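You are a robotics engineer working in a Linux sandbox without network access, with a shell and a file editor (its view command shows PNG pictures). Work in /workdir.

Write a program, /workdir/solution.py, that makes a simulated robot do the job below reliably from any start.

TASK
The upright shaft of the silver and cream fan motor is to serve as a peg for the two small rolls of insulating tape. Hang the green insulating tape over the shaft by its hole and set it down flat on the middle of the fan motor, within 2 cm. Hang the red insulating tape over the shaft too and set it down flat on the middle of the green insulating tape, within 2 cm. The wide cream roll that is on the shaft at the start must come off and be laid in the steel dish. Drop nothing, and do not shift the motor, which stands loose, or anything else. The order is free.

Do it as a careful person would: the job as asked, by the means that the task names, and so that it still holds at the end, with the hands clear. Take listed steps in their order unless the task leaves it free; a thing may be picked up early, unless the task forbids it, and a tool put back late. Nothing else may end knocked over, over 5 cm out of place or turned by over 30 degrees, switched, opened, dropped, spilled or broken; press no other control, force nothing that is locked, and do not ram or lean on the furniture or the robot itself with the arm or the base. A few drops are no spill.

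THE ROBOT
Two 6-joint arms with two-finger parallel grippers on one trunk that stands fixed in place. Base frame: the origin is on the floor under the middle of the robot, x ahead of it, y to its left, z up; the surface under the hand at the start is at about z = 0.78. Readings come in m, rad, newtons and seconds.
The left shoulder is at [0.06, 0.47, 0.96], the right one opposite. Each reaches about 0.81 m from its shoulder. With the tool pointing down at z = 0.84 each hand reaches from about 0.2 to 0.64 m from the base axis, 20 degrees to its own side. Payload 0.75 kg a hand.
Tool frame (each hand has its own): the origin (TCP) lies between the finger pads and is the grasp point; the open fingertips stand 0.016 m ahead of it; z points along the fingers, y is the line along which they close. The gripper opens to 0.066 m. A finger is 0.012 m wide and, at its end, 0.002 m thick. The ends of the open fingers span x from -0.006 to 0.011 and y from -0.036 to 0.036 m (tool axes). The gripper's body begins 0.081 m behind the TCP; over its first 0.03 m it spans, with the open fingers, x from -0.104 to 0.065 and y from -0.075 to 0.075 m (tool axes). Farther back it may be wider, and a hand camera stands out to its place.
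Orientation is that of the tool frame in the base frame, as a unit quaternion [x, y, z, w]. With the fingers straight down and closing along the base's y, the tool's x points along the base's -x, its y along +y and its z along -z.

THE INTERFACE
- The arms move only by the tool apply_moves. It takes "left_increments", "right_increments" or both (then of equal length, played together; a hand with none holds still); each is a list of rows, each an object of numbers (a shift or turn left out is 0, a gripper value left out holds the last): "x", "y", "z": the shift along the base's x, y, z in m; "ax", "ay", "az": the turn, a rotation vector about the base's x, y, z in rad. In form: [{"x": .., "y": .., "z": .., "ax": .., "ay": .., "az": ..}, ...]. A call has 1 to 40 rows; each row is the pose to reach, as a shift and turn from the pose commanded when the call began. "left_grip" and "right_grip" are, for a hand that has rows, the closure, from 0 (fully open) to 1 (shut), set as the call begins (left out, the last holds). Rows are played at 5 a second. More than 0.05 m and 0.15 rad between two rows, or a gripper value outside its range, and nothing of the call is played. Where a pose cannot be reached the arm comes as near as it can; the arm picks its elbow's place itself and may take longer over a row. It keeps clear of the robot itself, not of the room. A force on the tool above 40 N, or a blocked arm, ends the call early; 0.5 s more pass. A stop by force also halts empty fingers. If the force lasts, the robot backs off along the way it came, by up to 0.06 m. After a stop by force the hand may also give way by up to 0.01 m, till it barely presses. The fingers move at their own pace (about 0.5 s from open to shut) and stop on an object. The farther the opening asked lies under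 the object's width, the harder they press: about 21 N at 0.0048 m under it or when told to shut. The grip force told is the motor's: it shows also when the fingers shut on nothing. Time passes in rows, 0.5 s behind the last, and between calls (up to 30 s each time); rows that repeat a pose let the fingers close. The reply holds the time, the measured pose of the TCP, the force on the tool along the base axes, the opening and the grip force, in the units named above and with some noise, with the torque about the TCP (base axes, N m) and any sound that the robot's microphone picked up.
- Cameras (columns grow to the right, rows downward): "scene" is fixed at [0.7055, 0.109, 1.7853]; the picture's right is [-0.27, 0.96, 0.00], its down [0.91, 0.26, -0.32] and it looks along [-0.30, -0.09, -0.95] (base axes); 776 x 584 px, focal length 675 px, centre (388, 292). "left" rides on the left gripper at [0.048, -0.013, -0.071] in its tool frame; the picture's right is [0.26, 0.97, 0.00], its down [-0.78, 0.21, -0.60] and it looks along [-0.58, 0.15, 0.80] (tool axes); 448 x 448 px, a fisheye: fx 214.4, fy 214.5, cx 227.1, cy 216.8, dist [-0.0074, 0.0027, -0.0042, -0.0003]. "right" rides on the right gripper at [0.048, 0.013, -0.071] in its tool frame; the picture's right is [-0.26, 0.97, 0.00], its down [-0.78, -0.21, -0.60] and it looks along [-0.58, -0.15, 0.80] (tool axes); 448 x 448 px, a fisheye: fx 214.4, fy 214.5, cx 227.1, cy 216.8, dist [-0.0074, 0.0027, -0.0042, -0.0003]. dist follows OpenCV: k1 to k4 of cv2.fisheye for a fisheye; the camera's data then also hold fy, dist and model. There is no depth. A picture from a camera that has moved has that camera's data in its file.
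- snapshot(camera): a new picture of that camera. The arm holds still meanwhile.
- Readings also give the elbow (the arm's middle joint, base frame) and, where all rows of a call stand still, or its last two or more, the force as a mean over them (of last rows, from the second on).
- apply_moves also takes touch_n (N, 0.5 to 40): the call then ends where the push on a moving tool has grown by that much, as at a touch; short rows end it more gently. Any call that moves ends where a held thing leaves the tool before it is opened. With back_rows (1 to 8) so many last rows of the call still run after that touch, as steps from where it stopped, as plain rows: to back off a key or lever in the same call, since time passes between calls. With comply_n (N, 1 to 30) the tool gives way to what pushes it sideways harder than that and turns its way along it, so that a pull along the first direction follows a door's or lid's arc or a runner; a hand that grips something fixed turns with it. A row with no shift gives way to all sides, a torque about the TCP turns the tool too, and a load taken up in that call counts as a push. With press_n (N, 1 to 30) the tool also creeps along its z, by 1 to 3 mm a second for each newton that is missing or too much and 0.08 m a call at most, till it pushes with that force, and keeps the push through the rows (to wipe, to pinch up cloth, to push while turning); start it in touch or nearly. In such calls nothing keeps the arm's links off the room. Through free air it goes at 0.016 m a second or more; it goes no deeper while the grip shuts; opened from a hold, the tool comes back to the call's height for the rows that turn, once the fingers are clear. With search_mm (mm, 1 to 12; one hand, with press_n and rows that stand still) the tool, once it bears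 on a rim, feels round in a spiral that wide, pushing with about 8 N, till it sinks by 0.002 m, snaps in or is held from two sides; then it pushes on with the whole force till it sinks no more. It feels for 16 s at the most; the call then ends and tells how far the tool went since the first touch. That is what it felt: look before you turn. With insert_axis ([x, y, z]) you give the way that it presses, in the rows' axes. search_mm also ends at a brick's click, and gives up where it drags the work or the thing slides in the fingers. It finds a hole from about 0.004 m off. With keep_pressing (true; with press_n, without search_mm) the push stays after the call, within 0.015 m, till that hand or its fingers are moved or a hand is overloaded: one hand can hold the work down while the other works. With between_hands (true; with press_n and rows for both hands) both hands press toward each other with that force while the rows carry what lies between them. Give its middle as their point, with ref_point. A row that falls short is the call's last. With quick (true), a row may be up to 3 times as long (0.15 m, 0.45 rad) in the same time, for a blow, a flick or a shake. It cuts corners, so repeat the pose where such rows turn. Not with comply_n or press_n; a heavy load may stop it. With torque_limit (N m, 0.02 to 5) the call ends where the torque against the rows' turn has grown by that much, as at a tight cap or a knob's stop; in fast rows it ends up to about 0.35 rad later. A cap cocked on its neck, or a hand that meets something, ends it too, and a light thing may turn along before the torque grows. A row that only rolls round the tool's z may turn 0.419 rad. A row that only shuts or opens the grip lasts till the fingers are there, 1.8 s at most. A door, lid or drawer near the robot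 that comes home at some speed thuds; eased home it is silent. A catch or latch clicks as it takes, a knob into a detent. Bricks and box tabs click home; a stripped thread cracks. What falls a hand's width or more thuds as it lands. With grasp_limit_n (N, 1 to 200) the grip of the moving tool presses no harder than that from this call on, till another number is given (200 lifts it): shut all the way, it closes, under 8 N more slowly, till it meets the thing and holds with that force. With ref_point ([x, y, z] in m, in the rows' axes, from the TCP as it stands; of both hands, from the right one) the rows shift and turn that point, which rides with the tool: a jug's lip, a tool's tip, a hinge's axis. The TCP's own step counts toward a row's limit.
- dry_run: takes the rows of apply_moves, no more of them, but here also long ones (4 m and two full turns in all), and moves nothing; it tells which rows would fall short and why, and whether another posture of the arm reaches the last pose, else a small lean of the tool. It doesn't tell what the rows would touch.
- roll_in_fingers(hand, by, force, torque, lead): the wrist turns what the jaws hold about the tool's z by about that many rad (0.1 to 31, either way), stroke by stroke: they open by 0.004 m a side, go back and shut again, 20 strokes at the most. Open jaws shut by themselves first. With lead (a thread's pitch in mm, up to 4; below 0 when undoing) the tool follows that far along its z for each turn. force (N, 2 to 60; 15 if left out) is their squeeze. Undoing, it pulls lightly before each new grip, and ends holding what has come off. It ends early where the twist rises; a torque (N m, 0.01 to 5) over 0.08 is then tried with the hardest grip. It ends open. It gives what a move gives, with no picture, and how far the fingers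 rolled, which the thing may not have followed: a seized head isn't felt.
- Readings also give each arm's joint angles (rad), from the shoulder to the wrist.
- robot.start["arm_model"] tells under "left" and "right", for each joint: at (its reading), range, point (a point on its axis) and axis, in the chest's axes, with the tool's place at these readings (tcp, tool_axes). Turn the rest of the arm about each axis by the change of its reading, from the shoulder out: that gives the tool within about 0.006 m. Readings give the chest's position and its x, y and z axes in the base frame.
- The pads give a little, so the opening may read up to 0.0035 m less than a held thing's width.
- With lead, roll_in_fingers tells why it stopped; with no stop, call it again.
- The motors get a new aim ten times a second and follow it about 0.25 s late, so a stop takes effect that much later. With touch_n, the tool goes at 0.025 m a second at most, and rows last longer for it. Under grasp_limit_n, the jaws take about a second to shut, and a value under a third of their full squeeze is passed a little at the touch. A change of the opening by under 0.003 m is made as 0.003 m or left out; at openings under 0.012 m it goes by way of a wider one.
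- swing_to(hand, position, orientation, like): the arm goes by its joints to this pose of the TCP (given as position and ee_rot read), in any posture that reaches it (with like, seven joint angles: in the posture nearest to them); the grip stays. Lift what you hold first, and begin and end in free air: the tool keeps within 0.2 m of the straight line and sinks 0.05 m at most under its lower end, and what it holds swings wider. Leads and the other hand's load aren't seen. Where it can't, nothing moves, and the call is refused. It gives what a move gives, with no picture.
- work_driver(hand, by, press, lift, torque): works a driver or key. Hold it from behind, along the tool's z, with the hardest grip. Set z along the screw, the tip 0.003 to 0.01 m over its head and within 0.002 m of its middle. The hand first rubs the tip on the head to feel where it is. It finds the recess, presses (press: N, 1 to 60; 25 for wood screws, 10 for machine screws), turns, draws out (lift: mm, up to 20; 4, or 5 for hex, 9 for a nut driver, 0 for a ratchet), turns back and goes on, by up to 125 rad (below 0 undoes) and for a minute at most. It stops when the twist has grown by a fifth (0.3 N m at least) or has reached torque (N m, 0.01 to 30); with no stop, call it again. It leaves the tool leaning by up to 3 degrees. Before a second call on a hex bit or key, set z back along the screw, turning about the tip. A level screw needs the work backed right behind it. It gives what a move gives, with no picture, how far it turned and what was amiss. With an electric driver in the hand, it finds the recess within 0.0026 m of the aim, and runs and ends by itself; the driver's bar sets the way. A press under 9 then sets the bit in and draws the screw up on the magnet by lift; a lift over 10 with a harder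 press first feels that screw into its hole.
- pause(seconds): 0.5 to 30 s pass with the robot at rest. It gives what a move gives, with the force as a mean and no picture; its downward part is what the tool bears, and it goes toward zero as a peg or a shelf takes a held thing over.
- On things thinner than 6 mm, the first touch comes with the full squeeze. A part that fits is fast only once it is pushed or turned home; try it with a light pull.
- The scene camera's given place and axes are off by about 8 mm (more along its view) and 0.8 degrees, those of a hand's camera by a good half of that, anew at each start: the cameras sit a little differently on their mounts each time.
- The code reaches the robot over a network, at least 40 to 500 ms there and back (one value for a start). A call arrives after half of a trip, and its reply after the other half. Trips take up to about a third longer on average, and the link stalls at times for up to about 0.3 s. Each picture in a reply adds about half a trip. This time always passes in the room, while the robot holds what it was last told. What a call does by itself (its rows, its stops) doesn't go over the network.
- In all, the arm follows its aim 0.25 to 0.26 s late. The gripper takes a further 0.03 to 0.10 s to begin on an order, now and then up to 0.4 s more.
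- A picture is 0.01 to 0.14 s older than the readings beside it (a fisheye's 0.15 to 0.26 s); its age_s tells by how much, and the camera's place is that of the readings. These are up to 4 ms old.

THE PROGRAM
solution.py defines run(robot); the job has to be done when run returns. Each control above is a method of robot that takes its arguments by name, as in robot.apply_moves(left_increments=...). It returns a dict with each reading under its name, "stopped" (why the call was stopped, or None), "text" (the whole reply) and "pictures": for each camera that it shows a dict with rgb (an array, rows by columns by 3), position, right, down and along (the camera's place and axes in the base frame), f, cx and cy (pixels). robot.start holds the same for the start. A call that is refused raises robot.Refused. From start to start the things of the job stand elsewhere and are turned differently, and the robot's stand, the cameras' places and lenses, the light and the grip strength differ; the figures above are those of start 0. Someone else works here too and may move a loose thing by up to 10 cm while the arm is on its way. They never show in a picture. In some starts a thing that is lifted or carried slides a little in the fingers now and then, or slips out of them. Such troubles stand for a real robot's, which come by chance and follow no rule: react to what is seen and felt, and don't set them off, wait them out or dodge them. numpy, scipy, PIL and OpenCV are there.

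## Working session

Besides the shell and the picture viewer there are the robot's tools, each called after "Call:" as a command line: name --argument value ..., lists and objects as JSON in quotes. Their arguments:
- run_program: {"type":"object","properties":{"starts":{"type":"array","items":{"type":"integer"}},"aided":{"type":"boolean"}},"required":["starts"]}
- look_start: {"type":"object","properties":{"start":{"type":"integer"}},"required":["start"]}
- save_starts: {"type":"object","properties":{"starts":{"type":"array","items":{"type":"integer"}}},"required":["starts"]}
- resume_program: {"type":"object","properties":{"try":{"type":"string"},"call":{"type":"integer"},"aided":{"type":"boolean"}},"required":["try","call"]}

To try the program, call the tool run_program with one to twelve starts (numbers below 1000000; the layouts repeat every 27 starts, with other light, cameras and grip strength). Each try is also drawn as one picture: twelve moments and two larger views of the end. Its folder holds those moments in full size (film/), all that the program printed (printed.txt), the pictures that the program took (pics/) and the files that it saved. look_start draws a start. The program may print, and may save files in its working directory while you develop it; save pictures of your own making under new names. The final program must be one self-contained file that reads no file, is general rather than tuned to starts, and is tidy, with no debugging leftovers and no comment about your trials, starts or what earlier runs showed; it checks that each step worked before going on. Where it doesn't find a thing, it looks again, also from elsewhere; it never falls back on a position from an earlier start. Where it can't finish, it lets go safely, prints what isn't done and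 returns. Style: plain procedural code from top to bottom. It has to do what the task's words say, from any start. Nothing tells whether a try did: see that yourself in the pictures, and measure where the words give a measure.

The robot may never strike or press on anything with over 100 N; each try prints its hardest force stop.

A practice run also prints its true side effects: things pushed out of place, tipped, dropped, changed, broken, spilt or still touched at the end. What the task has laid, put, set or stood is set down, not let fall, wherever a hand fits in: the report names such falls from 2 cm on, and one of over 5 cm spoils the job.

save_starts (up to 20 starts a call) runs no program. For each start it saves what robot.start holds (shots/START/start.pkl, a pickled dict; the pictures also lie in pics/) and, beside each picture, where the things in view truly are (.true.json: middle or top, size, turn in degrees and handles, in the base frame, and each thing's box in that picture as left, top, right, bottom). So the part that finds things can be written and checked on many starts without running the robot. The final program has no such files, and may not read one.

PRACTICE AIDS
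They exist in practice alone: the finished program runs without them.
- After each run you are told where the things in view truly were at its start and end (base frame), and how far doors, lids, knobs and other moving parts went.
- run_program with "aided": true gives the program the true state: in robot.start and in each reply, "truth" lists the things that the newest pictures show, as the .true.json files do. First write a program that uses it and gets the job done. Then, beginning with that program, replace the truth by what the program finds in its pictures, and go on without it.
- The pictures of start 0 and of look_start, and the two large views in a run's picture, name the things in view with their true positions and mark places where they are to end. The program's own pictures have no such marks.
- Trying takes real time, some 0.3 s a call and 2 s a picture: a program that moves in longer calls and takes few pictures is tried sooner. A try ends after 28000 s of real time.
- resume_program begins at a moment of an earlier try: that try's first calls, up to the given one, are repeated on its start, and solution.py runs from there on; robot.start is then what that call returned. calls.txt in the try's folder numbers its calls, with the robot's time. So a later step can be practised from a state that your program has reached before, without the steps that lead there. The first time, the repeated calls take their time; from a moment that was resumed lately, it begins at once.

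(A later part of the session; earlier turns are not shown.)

```bash
cd /workdir; cat dev/p4_task.py
```

```text
def sight(arm, shape, at, reaches=(0.012,)):
    """Look at what the hand holds, and for a shape that rests near at. Returns the shape as found, or None."""
    view = look(arm)
    others = [see_held(arm, view)] if arm["holds"] else []
    rise, lean = (0.04, 0.12) if arm["last_look"] is None else (0.006, 0.02)
    for reach in reaches:
        thing = find(view, shape, at, LEVEL, others, reach, rise, lean)
        if thing:
            return thing


def still_holding(arm):
    if arm["holds"] and arm["gap"] < 0.5 * arm["grip"]["width"]:
        arm["holds"] = None
    return bool(arm["holds"])


def see_held(arm, view):
    """Measure how the held thing sits in the fingers now."""
    guess = in_room(arm, arm["holds"])
    shape, at, axes = guess["shape"], guess["at"], guess["axes"]
    if not still_holding(arm):
        raise Trouble(f"the {shape['name']} has slipped out of the fingers")
    thing = find(view, shape, at, axes, (), 0.012, 0.012, 0.2) or find(view, shape, at, axes, (), 0.025, 0.025, 0.4)
    if not thing:
        raise Trouble(f"the {shape['name']} is not seen in the fingers")
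    arm["holds"] = in_tool(arm, thing)
    return thing


def search(arm, shape, at, reaches, goals):
    """Look for a shape from one goal after the other, until it is found. The joint offsets are learnt anew from it."""
    arm["last_look"] = None
    for goal in goals:
        move(arm, goal, 0.1, 0.006)
        thing = sight(arm, shape, at, reaches)
        if thing:
            return learn_offsets(arm, thing, at[2])
    raise Trouble(f"the {arm['name']} hand does not find the {shape['name']}")


def close_in(arm, thing, z, goal_for, speed, within):
    """Go to a goal that hangs on a thing's place and look again, until the picture shows the hand there."""
    for _ in range(4):
        move(arm, goal_for(thing["at"]), speed, within)
        again = sight(arm, thing["shape"], thing["at"])
        if not again:
            raise Trouble(f"the {thing['shape']['name']} is no longer where it was")
        thing = learn_offsets(arm, again, z)
        if np.linalg.norm(goal_miss(arm, goal_for(thing["at"]), arm["q"])[:3]) < 2 * within:
            break
    return thing


# ---------------------------------------------------------------- choosing a grip
# A grip says how far the fingers open to take and to let go, how thick the thing is between them, and where the pads
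# go: so far behind and beside its middle, and so high over its underside. On the way there the hand stops and looks
# at stations (farther behind, higher, how exactly). The side, the lean and the swing are chosen for each case.
ACROSS = dict(opening=OPEN, loose=OPEN, width=2 * TAPE_RADIUS, behind=0.0, beside=0.0, height=0.0145, sides=[1], room=0.012,
              stations=[(0.05, 0.10, 0.006), (0.04, 0.04, 0.004), (0.036, 0.002, 0.0012), (0, 0, 0.0016)])
BY_WALL = dict(opening=0.036, loose=0.024, width=ROLL_RADIUS - ROLL_HOLE, behind=0.007, beside=0.049, height=0.02, sides=[1, -1], room=0.003,
               stations=[(0.07, 0.12, 0.006), (0.025, 0.065, 0.004), (0.005, 0.025, 0.0016), (0, 0, 0.0016)])
LEANS, SWINGS = (32, 36, 40, 44, 48, 52), (0, 35, -35, 50, -50, 70, -70, 90, -90, 105, -105, 120, -120, 135)
TRAVEL_Z, CARRY_Z = 1.02, 0.985
STAND_FRONT, STAND_TOP = 0.225, 0.925
ARM_LENGTH = 0.606


def grip_goal(grip, at, back=0.0, high=0.0):
    up = leaning(grip["lean"])
    point = PAD + (grip["behind"] + back) * np.cross([0, 1, 0], up) - [0, grip["side"] * grip["beside"], 0]
    return make_goal(at + (grip["height"] + high) * UP, up, point, np.radians(grip["swing"]))


def hand_balls(gap):
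    """Balls (x, y, z, radius in the tool frame) that cover the fingers, the cameras and the wrist."""
    half = [(0.004, gap / 2 + 0.002, 0.01, 0.006), (0, gap / 2 + 0.009, -0.015, 0.014), (0, gap / 2 + 0.017, -0.045, 0.024),
            (0.012, 0.058, -0.094, 0.023), (-0.012, 0.058, -0.094, 0.023),
            (0.05, 0.013, -0.08, 0.025), (-0.08, 0, -0.1, 0.035),
            (0, 0, -0.11, 0.045), (0, 0, -0.16, 0.04), (0, 0, -0.2, 0.04)]
    return np.vstack([half, np.multiply(half, [1, -1, 1, 1])])


def free_room(arm, q, gap, posts):
    """The least distance between the hand and the robot's stand or any of the posts (place of the top, radius)."""
    place, axes = true_pose(arm, q)
    balls = hand_balls(gap)
    centres = place + balls[:, :3] @ axes.T
    beyond = [(centres[:, 0] - STAND_FRONT, centres[:, 2] - STAND_TOP)]
    beyond += [(np.linalg.norm(flat(centres - top), axis=1) - radius, centres[:, 2] - top[2]) for top, radius in posts]
    return np.min(np.linalg.norm(np.maximum(beyond, 0), axis=1) - balls[:, 3])


def reaching(arm, goal):
    """The joint angles for a goal, and how far that stretches the arm (1 where it is straight or falls short)."""
    way = goal["at"] - arm["shoulder"]
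    q = np.array([np.arctan2(way[1], way[0]) * arm["joint_axes"][0, 2], 0.0, 1.6, 0.0, 0.9, 0.0])
    for part in (dict(goal, at=flat(goal["at"]) + TRAVEL_Z * UP), goal):
        q = joints_for(arm, part, q, 20)
    place, axes = true_pose(arm, q)
    stretch = np.linalg.norm(place + axes @ arm["wrist"] - arm["shoulder"]) / ARM_LENGTH
    return q, stretch if np.linalg.norm(goal_miss(arm, goal, q)) < 0.015 else 1.0


def room_on_the_way(arm, grip, at, obstacles):
    """The least free room at the grip's stations (what the thing lies on is no obstacle); below 0 if out of reach."""
    posts = [(other["at"] + top * UP, radius) for other in obstacles for _, radius, _, top in other["shape"]["solids"]]
    posts = [(top, radius) for top, radius in posts if apart(top, at) > radius or top[2] > at[2] + 0.04]
    room = np.inf
    for back, high, _ in grip["stations"][::-1]:
        if room > 0:
            q, stretch = reaching(arm, grip_goal(grip, at, back, high))
            room = min(room, free_room(arm, q, grip["opening"], posts)) if stretch < 0.99 else -1
    return room


def choose_grip(arms, grip, at, seat, obstacles):
    """The plainest arm, lean and swing that reach the thing and its seat, and leave the hand enough room."""
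    best = (0, None, None)
    for arm in sorted(arms, key=lambda arm: apart(at, arm["shoulder"])):
        costs = {}
        for lean in LEANS:
            over = [grip_goal(dict(grip, side=1, lean=lean, swing=0), flat(place) + CARRY_Z * UP) for place in (at, seat)]
            stretch = max(reaching(arm, goal)[1] for goal in over)
            if stretch < 0.99:
                costs[lean] = abs(lean - 37) + 400 * max(0, stretch - 0.93)
        for swing, side, lean in product(SWINGS, grip["sides"], sorted(costs, key=costs.get)[:4]):
            chosen = dict(grip, side=side, lean=lean, swing=swing)
            room = room_on_the_way(arm, chosen, at, obstacles)
            if room > grip["room"]:
                return arm, chosen
            if room > best[0]:
                best = (room, arm, chosen)
    if not best[1]:
        raise Trouble("no hand can take it where it lies")
    return best[1:]


# ---------------------------------------------------------------- taking and placing

def rise(arm, z):
    by = z - where_now(arm, dict(point=PAD))["at"][2]
    if by > 0.005:
        shift(arm, by * UP)


def go_over(arm, grip, thing):
    """Go to the grip's first station from above, and find the thing from there."""
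    at = thing["at"]
    first = grip_goal(grip, at, *grip["stations"][0][:2])
    over = dict(first, at=flat(first["at"]) + TRAVEL_Z * UP)
    if arm["parked"]:
        move(arm, dict(over, swing=0.0), 0.15)
    rise(arm, TRAVEL_Z - 0.02)
    if abs(where_now(arm, over)["swing"] - over["swing"]) > 0.2:
        move(arm, over)
    set_gap(arm, grip["opening"])
    return search(arm, thing["shape"], at, [0.05], [first, grip_goal(grip, at, 0.1, TRAVEL_Z - at[2])])


def take(arms, grip, thing, seat, obstacles):
    """Choose a hand, close in on the thing station by station, and grip it. Returns the arm."""
    z = thing["at"][2]
    arm, grip = choose_grip(arms, grip, thing["at"], seat, obstacles)
    thing = go_over(arm, grip, thing)
    view = look(arm)
    obstacles = [find(view, other["shape"], other["at"], LEVEL, [thing], 0.04, 0.008, 0.03) or other
                 for other in obstacles if apart(other["at"], thing["at"]) < 0.25]
    if room_on_the_way(arm, grip, thing["at"], obstacles) < 0.4 * grip["room"]:
        arm, grip = choose_grip([arm], grip, thing["at"], seat, obstacles)
        thing = go_over(arm, grip, thing)
    arm["grip"] = grip
    for back, high, within in grip["stations"][1:]:
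        thing = close_in(arm, thing, z, lambda at: grip_goal(grip, at, back, high), 0.04 + high, within)
    set_gap(arm, 0)
    if abs(arm["gap"] - grip["width"]) > 0.005:
        set_gap(arm, grip["opening"])
        raise Trouble(f"the fingers did not close properly on the {thing['shape']['name']}")
    arm["holds"], arm["taken_from"] = in_tool(arm, thing), thing["at"]
    see_held(arm, look(arm))
    return arm


def held_goal(arm, at, swing=0.0):
    """The goal that puts the underside of the held thing level at this place."""
    up = arm["holds"]["axes"][:, 2]
    if min(degrees_between(up, leaning(lean)) for lean in (40, 47)) > 12:
        raise Unsteady(f"the {arm['holds']['shape']['name']} has turned too far in the fingers")
    return make_goal(at, up, arm["holds"]["at"], swing)


def lift(arm):
    """Raise the held thing straight up until it clears the shaft, and bring the hand into the arm's plane."""
    start = where_now(arm, dict(point=arm["holds"]["at"]))
    for z in [start["at"][2] + 0.04] * int(start["at"][2] < CARRY_Z - 0.06) + [CARRY_Z]:
        move(arm, held_goal(arm, flat(start["at"]) + z * UP, start["swing"]), 0.07, 0.006)
        see_held(arm, look(arm))
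        if (PAD - arm["holds"]["at"]) @ arm["holds"]["axes"][:, 2] > arm["grip"]["height"] + 0.009:
            raise Unsteady(f"the {arm['holds']['shape']['name']} has slid to the fingertips")
    if abs(start["swing"]) > 0.2:
        move(arm, held_goal(arm, flat(start["at"]) + CARRY_Z * UP))
        see_held(arm, look(arm))


def lower_onto(arm, step, at):
    """Carry the held thing over the step's base near at, and lower it until it rests there. Returns the base."""
    def goal_for(middle, back, aside, high):
        ahead = unit(flat(middle - arm["shoulder"]))
        left = arm["grip"]["side"] * aside
        return held_goal(arm, middle - back * ahead + left * np.cross(UP, ahead) + (step["seat"] + high) * UP)

    carried = CARRY_Z - at[2] - step["seat"]
    base = search(arm, step["base"], at, [0.04, 0.13], [goal_for(at, *view, carried) for view in step["views"]])
    if apart(base["at"], at) > 0.04:
        base = search(arm, step["base"], base["at"], [0.04], [goal_for(base["at"], *view, carried) for view in step["views"]])
    for back, aside, high, within in step["stations"]:
        base = close_in(arm, base, at[2], lambda middle: goal_for(middle, back, aside, high), 0.06, within)
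    for high in (0.007, -0.002, -0.004, -0.007):
        move(arm, goal_for(base["at"], back, aside, high), 0.03, 0.0015 if high > 0 else None)
        if (see_held(arm, look(arm))["at"] - base["at"])[2] < step["seat"] + 0.0025:
            return base
    raise Trouble(f"the {step['thing']['name']} does not come down on the {step['base']['name']}")


def let_go(arm):
    """Open the fingers and leave by the grip's stations, as far as the last but one."""
    set_gap(arm, arm["grip"]["loose"])
    arm["holds"] = None
    way = [-back * heading(arm)[0] + high * UP for back, high, _ in arm["grip"]["stations"][:0:-1]]
    for by in np.diff(way, axis=0):
        shift(arm, by, 0.05)


def lies_right(arm, step, base):
    """Whether the hand's camera shows the step's thing flat on its seat; it looks from two places if need be."""
    for by in (0, 0.03):
        shift(arm, by * (UP - heading(arm)[0]))
        view = look(arm)
        thing = find(view, step["thing"], base["at"] + step["seat"] * UP, LEVEL, [base], 0.02, 0.01, 0.1)
        if thing:
            base = find(view, base["shape"], base["at"], LEVEL, [thing], 0.012, 0.006, 0.02) or base
            if (apart(thing["at"], base["at"]) < step["within"] and degrees_between(thing["axes"][:, 2], base["axes"][:, 2]) < 5
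                    and abs((thing["at"] - base["at"])[2] - step["seat"]) < 0.005):
                return True
    return False


def put_back(arm):
    """Set the held thing down where it was taken, and let go."""
    grip, held, at = arm["grip"], arm["holds"], arm["taken_from"]
    up = leaning(grip["lean"])
    lowest_edge = held["shape"]["solids"][0][1] * np.linalg.norm(np.cross(up, held["axes"][:, 2]))
    down = make_goal(at + lowest_edge * UP, up, held["at"], np.radians(grip["swing"]))
    here = where_now(arm, down)
    if apart(here["at"], at) > 0.02 or abs(here["swing"] - down["swing"]) > 0.2:
        rise(arm, TRAVEL_Z)
        move(arm, dict(down, at=flat(at) + (CARRY_Z + lowest_edge) * UP), 0.1, 0.004)
    move(arm, down, 0.05, 0.004)
    let_go(arm)


def park(arm):
    """Put down whatever the hand still holds, and take the arm to its side, out of the scene camera's way."""
    if arm["parked"]:
        return
    if arm["command"] is not None:
        if still_holding(arm):
            put_back(arm)
        rise(arm, TRAVEL_Z - 0.02)
        here = where_now(arm, dict(point=PAD))
        if abs(here["swing"]) > 0.2:
            move(arm, dict(here, swing=0.0))
    swing_to(arm, joints_for(arm, park_goal(arm), np.array([0, -0.5, 2.3, 0, 0.1, 0]), 30))
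    arm["parked"] = True


# ---------------------------------------------------------------- the job
# A step puts a thing on a base, its underside at the height of the seat and its middle within so much of the base's.
# The base is sought from the views (behind, aside); the stations are (behind, aside, higher, how exactly).

def tape_step(tape, base, seat, words):
    return dict(thing=tape, grip=ACROSS, base=base, seat=seat, on_motor=seat, within=0.009, words=words,
                views=[(0.04, 0), (0.09, -0.06), (0.09, 0.06)],
                stations=[(0, 0, SHAFT_TOP + 0.02 - seat, 0.002), (0, 0, SHAFT_TOP - 0.02 - seat, 0.003),
                          (0, 0, 0.03, 0.0015)])


STEPS = [dict(thing=ROLL, grip=BY_WALL, base=DISH, seat=DISH_FLOOR, on_motor=0.0, within=0.015,
              words="the cream roll is not laid in the steel dish",
              views=[(0.08, -0.08), (0.02, -0.05), (0.14, -0.02)],
              stations=[(0.05, -0.04, 0.1, 0.005), (0.02, -0.015, 0.055, 0.003), (0, -0.002, 0.037, 0.0015)]),
         tape_step(GREEN, MOTOR, HUB_SEAT, "the green tape does not lie on the motor, over the shaft"),
         tape_step(RED, MOTOR_UNDER_TAPE, HUB_SEAT + TAPE_HEIGHT, "the red tape does not lie on the green one, over the shaft")]
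SOUGHT = [(RED, 0.83), (GREEN, 0.83), (ROLL, 0.83), (MOTOR, MOTOR_Z), (DISH, DISH_Z)]


def at_height(thing, z):
    """Where a roughly seen thing is if it rests at height z: along the line of sight."""
    ray = thing["seen_at"] - thing["seen_from"]
    return thing["seen_from"] + ray * (z - thing["seen_from"][2]) / ray[2]


def note_things(view, middle, reach, lean, seen, names):
    """Search a picture for the named things that are not yet in seen, and add them."""
    for shape, z in SOUGHT:
        if shape["name"] in names and shape["name"] not in seen:
            thing = find(view, shape, middle + z * UP, LEVEL, list(seen.values()), reach, 0.06, lean)
            if thing:
                seen[shape["name"]] = dict(thing, seen_at=thing["at"], seen_from=view["eye"])


def survey(robot, arms, things, needed):
    """Bring things up to date with the scene camera, and with the hands' cameras where a needed one doesn't show."""
    seen = {}
    scene = make_view(robot.snapshot(camera="scene")["pictures"]["scene"])
    note_things(scene, np.array([0.45, 0, 0]), 0.45, 0.02, seen, [shape["name"] for shape, _ in SOUGHT])
    for arm in arms:
        for goal in (lookout_goal(arm, 0.75), lookout_goal(arm, 0.2)):
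            if set(needed) - set(seen):
                set_gap(arm, OPEN)
                move(arm, goal, 0.15)
                note_things(look(arm), flat(goal["at"]) + [0.07, 0, 0], 0.25, 0.12, seen, needed)
        park(arm)
    things.update(seen)
    for name in sorted(set(needed) - set(seen)):
        raise Trouble(f"the {name} is not seen anywhere")
    for base, z in ((MOTOR, MOTOR_Z), (DISH, DISH_Z)):
        if base["name"] in seen:
            seen[base["name"]]["at"] = at_height(seen[base["name"]], z)
    for step in STEPS:
        thing = seen.get(step["thing"]["name"])
        if thing:
            thing.update(at=at_height(thing, TABLE_Z), on=None)
            for base, z in ((DISH, DISH_Z + DISH_FLOOR), (MOTOR, MOTOR_Z + step["on_motor"])):
                if base["name"] in things and apart(at_height(thing, z), things[base["name"]]["at"]) < 0.06:
                    thing.update(at=at_height(thing, z), on=base["name"])
    return seen


def do_step(arms, step, things):
    """Take the step's thing from wherever it lies, set it on its base and check how it lies there."""
    thing, at = things[step["thing"]["name"]], things[step["base"]["name"]]["at"]
    obstacles = [other for other in things.values() if other is not thing]
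    grip = dict(step["grip"], opening=step["grip"]["loose"]) if thing["on"] == DISH["name"] else step["grip"]
    arm = take(arms, grip, thing, at + step["seat"] * UP, obstacles)
    for tries_left in (2, 1, 0):
        try:
            lift(arm)
            base = lower_onto(arm, step, at)
            break
        except Trouble as trouble:
            if isinstance(trouble, Unsteady) or not tries_left or not still_holding(arm):
                raise
            print(f"Trying again, because {trouble}.")
    let_go(arm)
    if not lies_right(arm, step, base):
        raise Trouble(f"the {step['thing']['name']} does not lie flat on its seat")


def run(robot):
    arms = [make_arm(robot, "left"), make_arm(robot, "right")]
    things, done, mishaps = {}, [False] * len(STEPS), 0
    for arm in arms:
        park(arm)
        if not find_camera_mount(arm):
            move(arm, lookout_goal(arm, 0.75), 0.15)
            find_camera_mount(arm)
    while mishaps < 8:
        try:
            for arm in arms:
                park(arm)
            step = None if all(done) else STEPS[done.index(False)]
            seen = survey(robot, arms, things, [step["thing"]["name"], step["base"]["name"]] if step else [])
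            for k, earlier in enumerate(STEPS):
                thing = seen.get(earlier["thing"]["name"])
                if done[k] and thing and thing["on"] != earlier["base"]["name"]:
                    done[k] = False
                    raise Trouble(earlier["words"] + " any more")
            if not step:
                break
            do_step(arms, step, things)
            done[done.index(False)] = True
        except (Trouble, robot.Refused) as trouble:
            print(f"Starting the step afresh, because {trouble}.")
            mishaps += 1
    for arm in arms:
        try:
            park(arm)
        except (Trouble, robot.Refused) as trouble:
            print(f"The {arm['name']} hand is not clear: {trouble}.")
    for step, is_done in zip(STEPS, done):
        if not is_done:
            print(f"Not done: {step['words']}.")
    if all(done):
        print("Done: the cream roll lies in the dish, the green tape on the motor and the red tape on the green one.")
```

```bash
cd /workdir; cat dev/p1_geometry.py dev/p3_arm.py; cat dev/build.sh; ls runs | tail -30
```

```text
"""Lay the cream roll in the steel dish, then stack the green and the red tape on the motor's shaft.

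The scene camera tells roughly where things are. All fine work goes by the hand cameras: the outline
of each round thing is fitted in the picture, which gives its place relative to the fingers. The same
fits tell how far the arm's joints truly stand from their readings.
"""
from itertools import product

import cv2
import numpy as np
from scipy.spatial.transform import Rotation

UP = np.array([0.0, 0.0, 1.0])
LEVEL = np.eye(3)
TABLE_Z = 0.78
OPEN = 0.066


class Trouble(Exception):
    """A step did not work; the message says why."""


class Unsteady(Trouble):
    """The held thing has to be set down and gripped anew."""


# ---------------------------------------------------------------- geometry

def unit(v):
    return v / np.maximum(np.linalg.norm(v, axis=-1, keepdims=True), 1e-12)


def turn(rotation_vector):
    return cv2.Rodrigues(np.asarray(rotation_vector, float))[0]


def turn_of(matrix):
    return Rotation.from_matrix(matrix).as_rotvec()


def turn_onto(a, b):
    """The smallest rotation that takes the unit vector a to b."""
    cross = np.cross(a, b)
    return turn(unit(cross) * np.arctan2(np.linalg.norm(cross), a @ b))


def degrees_between(a, b):
    return np.degrees(np.arccos(np.clip(a @ b, -1, 1)))


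def flat(v):
    return v * [1.0, 1.0, 0.0]


def apart(a, b):
    """Distance as seen from above."""
    return np.linalg.norm(flat(a - b))


def jacobian(function, x):
    here = function(x)
    return here, np.stack([(function(x + 1e-6 * e) - here) / 1e-6 for e in np.eye(len(x))], 1)


# ---------------------------------------------------------------- the arms
# "q" are the joint angles as read. The true angles are q + offsets, and the offsets are learnt from pictures.
# A goal is a dict: the tool-frame "point" is to be "at" a place, the tool-frame direction "up" is to be
# vertical, and the fingers are to head "swing" rad to the left of the arm's own plane.
JOINTS = [0, 1, 3, 4, 5, 6]
PAD = np.array([0.004, 0.0, 0.007])
LAG_RISING = np.array([0.002, -0.003, 0.004, 0.002, 0.003, 0.002])
LAG_FALLING = np.array([-0.002, -0.033, -0.010, -0.002, -0.008, -0.002])


def make_arm(robot, name):
    model, chest = robot.start["arm_model"][name], np.array(robot.start["chest position"])
    arm = dict(robot=robot, name=name, offsets=np.zeros(6), last_look=None, holds=None, parked=False,
               lag_rising=LAG_RISING.copy(), lag_falling=LAG_FALLING.copy(), command=None,
               zero=np.array(model["at"])[JOINTS], limits=np.array(model["range"])[JOINTS] + [0.1, -0.1],
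               joint_axes=unit(np.array(model["axis"])[JOINTS]), joint_points=np.array(model["point"])[JOINTS] + chest,
               tcp=np.array(model["tcp"]) + chest, tool_axes=Rotation.from_matrix(np.array(model["tool_axes"]).T).as_matrix())
    arm["shoulder"] = arm["joint_points"][1]
    arm["wrist"] = (arm["joint_points"][4] - arm["tcp"]) @ arm["tool_axes"]
    camera = make_view(robot.start["pictures"][name])
    arm["told_mount"] = (camera["eye"] - arm["tcp"]) @ arm["tool_axes"], arm["tool_axes"].T @ camera["axes"]
    arm["mount"] = arm["told_mount"]
    take_readings(arm, robot.start)
    return arm


def forward(arm, q):
    """The tool's place and axes at these joint angles."""
    axes, shift = LEVEL, np.zeros(3)
    for axis, point, angle in zip(arm["joint_axes"], arm["joint_points"], q - arm["zero"]):
        step = turn(axis * angle)
        shift, axes = shift + axes @ (point - step @ point), axes @ step
    return axes @ arm["tcp"] + shift, axes @ arm["tool_axes"]


def true_pose(arm, q=None):
    return forward(arm, (arm["q"] if q is None else q) + arm["offsets"])


def solve_joints(arm, miss, q, steps=12):
    for _ in range(steps):
        error, slope = jacobian(miss, q)
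        step = np.linalg.solve(slope.T @ slope + 1e-6 * np.eye(6), -slope.T @ error)
        q = np.clip(q + step / max(1, np.abs(step).max() / 0.3), *arm["limits"].T)
        if np.abs(step).max() < 1e-4:
            break
    return q


def joints_at(arm, place, axes, near):
    """The joint angles close to near that put the tool, as read, at this pose."""
    def miss(q):
        p, r = forward(arm, q)
        return np.r_[p - place, 0.2 * np.cross(axes.T, r.T).sum(0) / 2, 0.01 * (q - near)]
    return solve_joints(arm, miss, near)


def take_readings(arm, reply):
    name = arm["name"]
    arm["q"] = joints_at(arm, np.array(reply[name + "_position"]), Rotation.from_quat(reply[name + "_ee_rot"]).as_matrix(),
                         np.array(reply[name + "_joint angles"])[JOINTS])
    arm["gap"] = reply[name + "_finger_gap"]


def swing_of(arm, place, axes):
    plane, fingers = place + axes @ arm["wrist"] - arm["shoulder"], axes[:, 2]
    return np.arctan2(plane[0] * fingers[1] - plane[1] * fingers[0], plane[:2] @ fingers[:2])


def leaning(degrees):
    """The tool-frame direction that is vertical when the fingers lean forward by so much."""
    return np.array([-np.sin(np.radians(degrees)), 0.0, -np.cos(np.radians(degrees))])


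def make_goal(at, up, point=PAD, swing=0.0):
    return dict(at=np.array(at, float), up=up, point=point, swing=swing)


def goal_miss(arm, goal, q):
    place, axes = true_pose(arm, q)
    return np.r_[place + axes @ goal["point"] - goal["at"], 0.2 * (axes @ goal["up"] - UP),
                 0.05 * (swing_of(arm, place, axes) - goal["swing"]), 0.004 * (q[3] + arm["offsets"][3])]


def joints_for(arm, goal, near, steps=12):
    return solve_joints(arm, lambda q: goal_miss(arm, goal, q), near, steps)


def where_now(arm, goal):
    """The goal, with the same point, that the arm meets as it stands."""
    place, axes = true_pose(arm)
    return make_goal(place + axes @ goal["point"], UP @ axes, goal["point"], swing_of(arm, place, axes))


def joint_path(arm, start, goal, q, fractions):
    path = []
    for f in fractions:
        between = {key: start[key] + f * (goal[key] - start[key]) for key in goal}
        q = joints_for(arm, dict(between, up=unit(between["up"])), q)
        path.append(q)


def swing_to(arm, q):
    """Go by the joints; this also makes the commanded pose known."""
    place, axes = forward(arm, q)
    reply = arm["robot"].swing_to(hand=arm["name"], position=place.tolist(),
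                                  orientation=Rotation.from_matrix(axes).as_quat().tolist(),
                                  like=np.insert(q, 2, 0).tolist())
    arm["command"] = q
    take_readings(arm, reply)


def play(arm, commands, **options):
    """Play a list of commanded joint angles as rows, split where the steps would be too long."""
    dense, last, arm["parked"] = [], arm["command"], False
    for q in commands:
        (p0, r0), (p1, r1) = forward(arm, last), forward(arm, q)
        parts = 1 + int(max(np.linalg.norm(p1 - p0) / 0.045, np.linalg.norm(turn_of(r1 @ r0.T)) / 0.13,
                            np.abs(q - last).max() / 0.25))
        dense += [last + (q - last) * (k + 1) / parts for k in range(parts)]
        last = q
    for first in range(0, len(dense), 40):
        p0, r0 = forward(arm, arm["command"])
        poses = [forward(arm, q) for q in dense[first:first + 40]]
        rows = [dict(zip(("x", "y", "z", "ax", "ay", "az"), np.r_[p - p0, turn_of(r @ r0.T)].tolist())) for p, r in poses]
        reply = arm["robot"].apply_moves(**{arm["name"] + "_increments": rows}, **options)
        take_readings(arm, reply)
        if reply["stopped"]:
            arm["command"] = arm["q"]
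            raise Trouble(f"the arm was {reply['stopped']}")
        arm["command"] = dense[first:first + 40][-1]


def follow(arm, path):
    """Follow a joint path, leading each joint by the lag that its friction causes in that direction."""
    began, last, lag = arm["q"], arm["q"].copy(), arm["command"] - arm["q"]
    commands, rose, fell = [], np.zeros(6, bool), np.zeros(6, bool)
    for q in path:
        rising, falling = q - last > 0.0008, q - last < -0.0008
        lag = np.where(rising, np.maximum(lag, arm["lag_rising"]), np.where(falling, np.minimum(lag, arm["lag_falling"]), lag))
        last = np.where(rising | falling, q, last)
        rose, fell = rose | rising, fell | falling
        commands.append(q + lag)
    play(arm, commands + commands[-1:])
    moved, lag = arm["q"] - began, arm["command"] - arm["q"]
    arm["lag_rising"] = np.where(rose & ~fell & (moved > 0.0015), np.minimum(lag - 0.001, LAG_RISING + 0.008), arm["lag_rising"])
    arm["lag_falling"] = np.where(fell & ~rose & (moved < -0.0015), np.maximum(lag + 0.001, LAG_FALLING - 0.012), arm["lag_falling"])


def move(arm, goal, speed=0.12, within=None):
    """Take the goal's point along a straight line; with within, correct until it is that close."""
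    start = where_now(arm, goal)
    seconds = max(np.linalg.norm(goal["at"] - start["at"]) / speed, degrees_between(goal["up"], start["up"]) / 25,
                  abs(goal["swing"] - start["swing"]) / 0.5)
    steps = 1 + int(seconds / 0.2)
    path = joint_path(arm, start, goal, arm["q"], (1 - np.cos(np.pi * np.arange(1, steps + 1) / steps)) / 2)
    if np.linalg.norm(goal_miss(arm, goal, path[-1])[:6]) > 0.01:
        raise Trouble(f"the {arm['name']} hand cannot reach {np.round(goal['at'], 3)}")
    follow(arm, path)
    for _ in range(6 if within else 0):
        miss = goal_miss(arm, goal, arm["q"]) - goal_miss(arm, goal, path[-1])
        if np.linalg.norm(miss[:6] * [1, 1, 0.7, 0.4, 0.4, 0.4]) < within:
            break
        follow(arm, [joints_for(arm, goal, arm["q"])])


def shift(arm, by, speed=0.08):
    """Move the hand by so much without turning it."""
    goal = where_now(arm, dict(point=PAD))
    move(arm, dict(goal, at=goal["at"] + by), speed)


def set_gap(arm, gap):
    play(arm, [arm["command"]] * 4, **{arm["name"] + "_grip": float(np.clip(1 - gap / OPEN, 0, 1))})


def heading(arm):
    """The level directions ahead of the fingers and to their left."""
    left = unit(flat(true_pose(arm)[1][:, 1]))
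    return np.cross(left, UP), left


def park_goal(arm):
    return make_goal(arm["shoulder"] + [0.36, 0.03 * np.sign(arm["shoulder"][1]), 0.16], leaning(75))


def lookout_goal(arm, outward):
    """High over the bench, that fraction of the way from its middle to the arm's side."""
    return make_goal([0.38, outward * arm["shoulder"][1], 1.06], leaning(10))


# ---------------------------------------------------------------- looking with a hand

def look(arm):
    """A new picture of the hand's camera, placed where that camera truly is."""
    view = make_view(arm["robot"].snapshot(camera=arm["name"])["pictures"][arm["name"]])
    axes = view["axes"] @ arm["told_mount"][1].T
    arm["q"] = joints_at(arm, view["eye"] - axes @ arm["told_mount"][0], axes, arm["q"])
    return place_view(arm, view)


def place_view(arm, view):
    place, axes = true_pose(arm)
    return dict(view, eye=place + axes @ arm["mount"][0], axes=axes @ arm["mount"][1], tool=(place, axes), gap=arm["gap"])


def find_camera_mount(arm):
    """Fit the open fingers' outline, to learn where the camera sits on the hand."""
    parts = []
    for side in ([1, 1, 1], [1, -1, 1]):
        for a, b, outward, count in FINGER_EDGES:
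            points = (np.linspace(a, b, count) + [0, arm["gap"] / 2, 0]) * side
            parts.append((points, 0 * points + unit(points[-1] - points[0]), 0 * points + np.multiply(outward, side),
                          np.full(count, -BRIGHT)))
    fingers = dict(edges=tuple(map(np.concatenate, zip(*parts))))
    picture = arm["robot"].snapshot(camera=arm["name"])["pictures"][arm["name"]]
    view = make_view(dict(picture, rgb=np.maximum(picture["rgb"], arm["robot"].start["pictures"][arm["name"]]["rgb"])))
    view["eye"], view["axes"] = eye, axes = arm["told_mount"]
    shifts = grid(*[np.arange(-0.012, 0.0121, 0.001)] * 3)
    guess = shifts[rough_scores(view, fingers, np.zeros(3), LEVEL, shifts, ()).argmax()]
    fit = fit_shape(view, fingers, guess, np.zeros(3), LEVEL, (0.005,) * 3 + (0.005,) * 3, ())
    if not fit or fit["match"] < 0.6:
        return False
    arm["mount"] = (eye - fit["at"]) @ fit["axes"], fit["axes"].T @ axes
    return True


def in_tool(arm, thing):
    place, axes = true_pose(arm)
    return dict(thing, at=(thing["at"] - place) @ axes, axes=axes.T @ thing["axes"])


def in_room(arm, thing):
    place, axes = true_pose(arm)
    return dict(thing, at=place + axes @ thing["at"], axes=axes @ thing["axes"])


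def learn_offsets(arm, thing, z):
    """A thing known to stand upright at height z corrects the joint offsets. Returns it in the corrected frame."""
    local = in_tool(arm, thing)
    if arm["last_look"] is None:
        arm["offset_doubt"] = np.eye(6) * 0.05 ** 2
    else:
        arm["offset_doubt"] += np.eye(6) * (0.002 + 0.015 * min(1, np.linalg.norm(arm["q"] - arm["last_look"]))) ** 2
    arm["last_look"] = arm["q"]

    def miss(offsets):
        place, axes = forward(arm, arm["q"] + offsets)
        return np.r_[(axes @ local["axes"][:, 2])[:2], (place + axes @ local["at"])[2] - z]
    error, slope = jacobian(miss, arm["offsets"])
    noise = np.diag(np.square(np.r_[thing["spread"][3:5] + 0.003, thing["spread"][2] + 0.0007]))
    gain = arm["offset_doubt"] @ slope.T @ np.linalg.inv(slope @ arm["offset_doubt"] @ slope.T + noise)
    arm["offsets"] = arm["offsets"] - gain @ error
    arm["offset_doubt"] = (np.eye(6) - gain @ slope) @ arm["offset_doubt"]
    return in_room(arm, local)


#!/bin/bash
cd /workdir/dev; cat p1_geometry.py p2_vision.py p3_arm.py p4_task.py > sol.py
if [ "$1" = final ]; then cp sol.py ../solution.py; else cat sol.py wrap.py > ../solution.py; fi
012_start0
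012_start5
013_start12
014_start0
014_start1
014_start12
015_start10
015_start13
015_start14
015_start15
015_start2
015_start20
015_start21
015_start25
015_start26
015_start4
015_start6
015_start8
016_start16
016_start18
016_start21
016_start22
016_start23
016_start24
016_start25
016_start3
016_start5
016_start7
016_start8
016_start9
```

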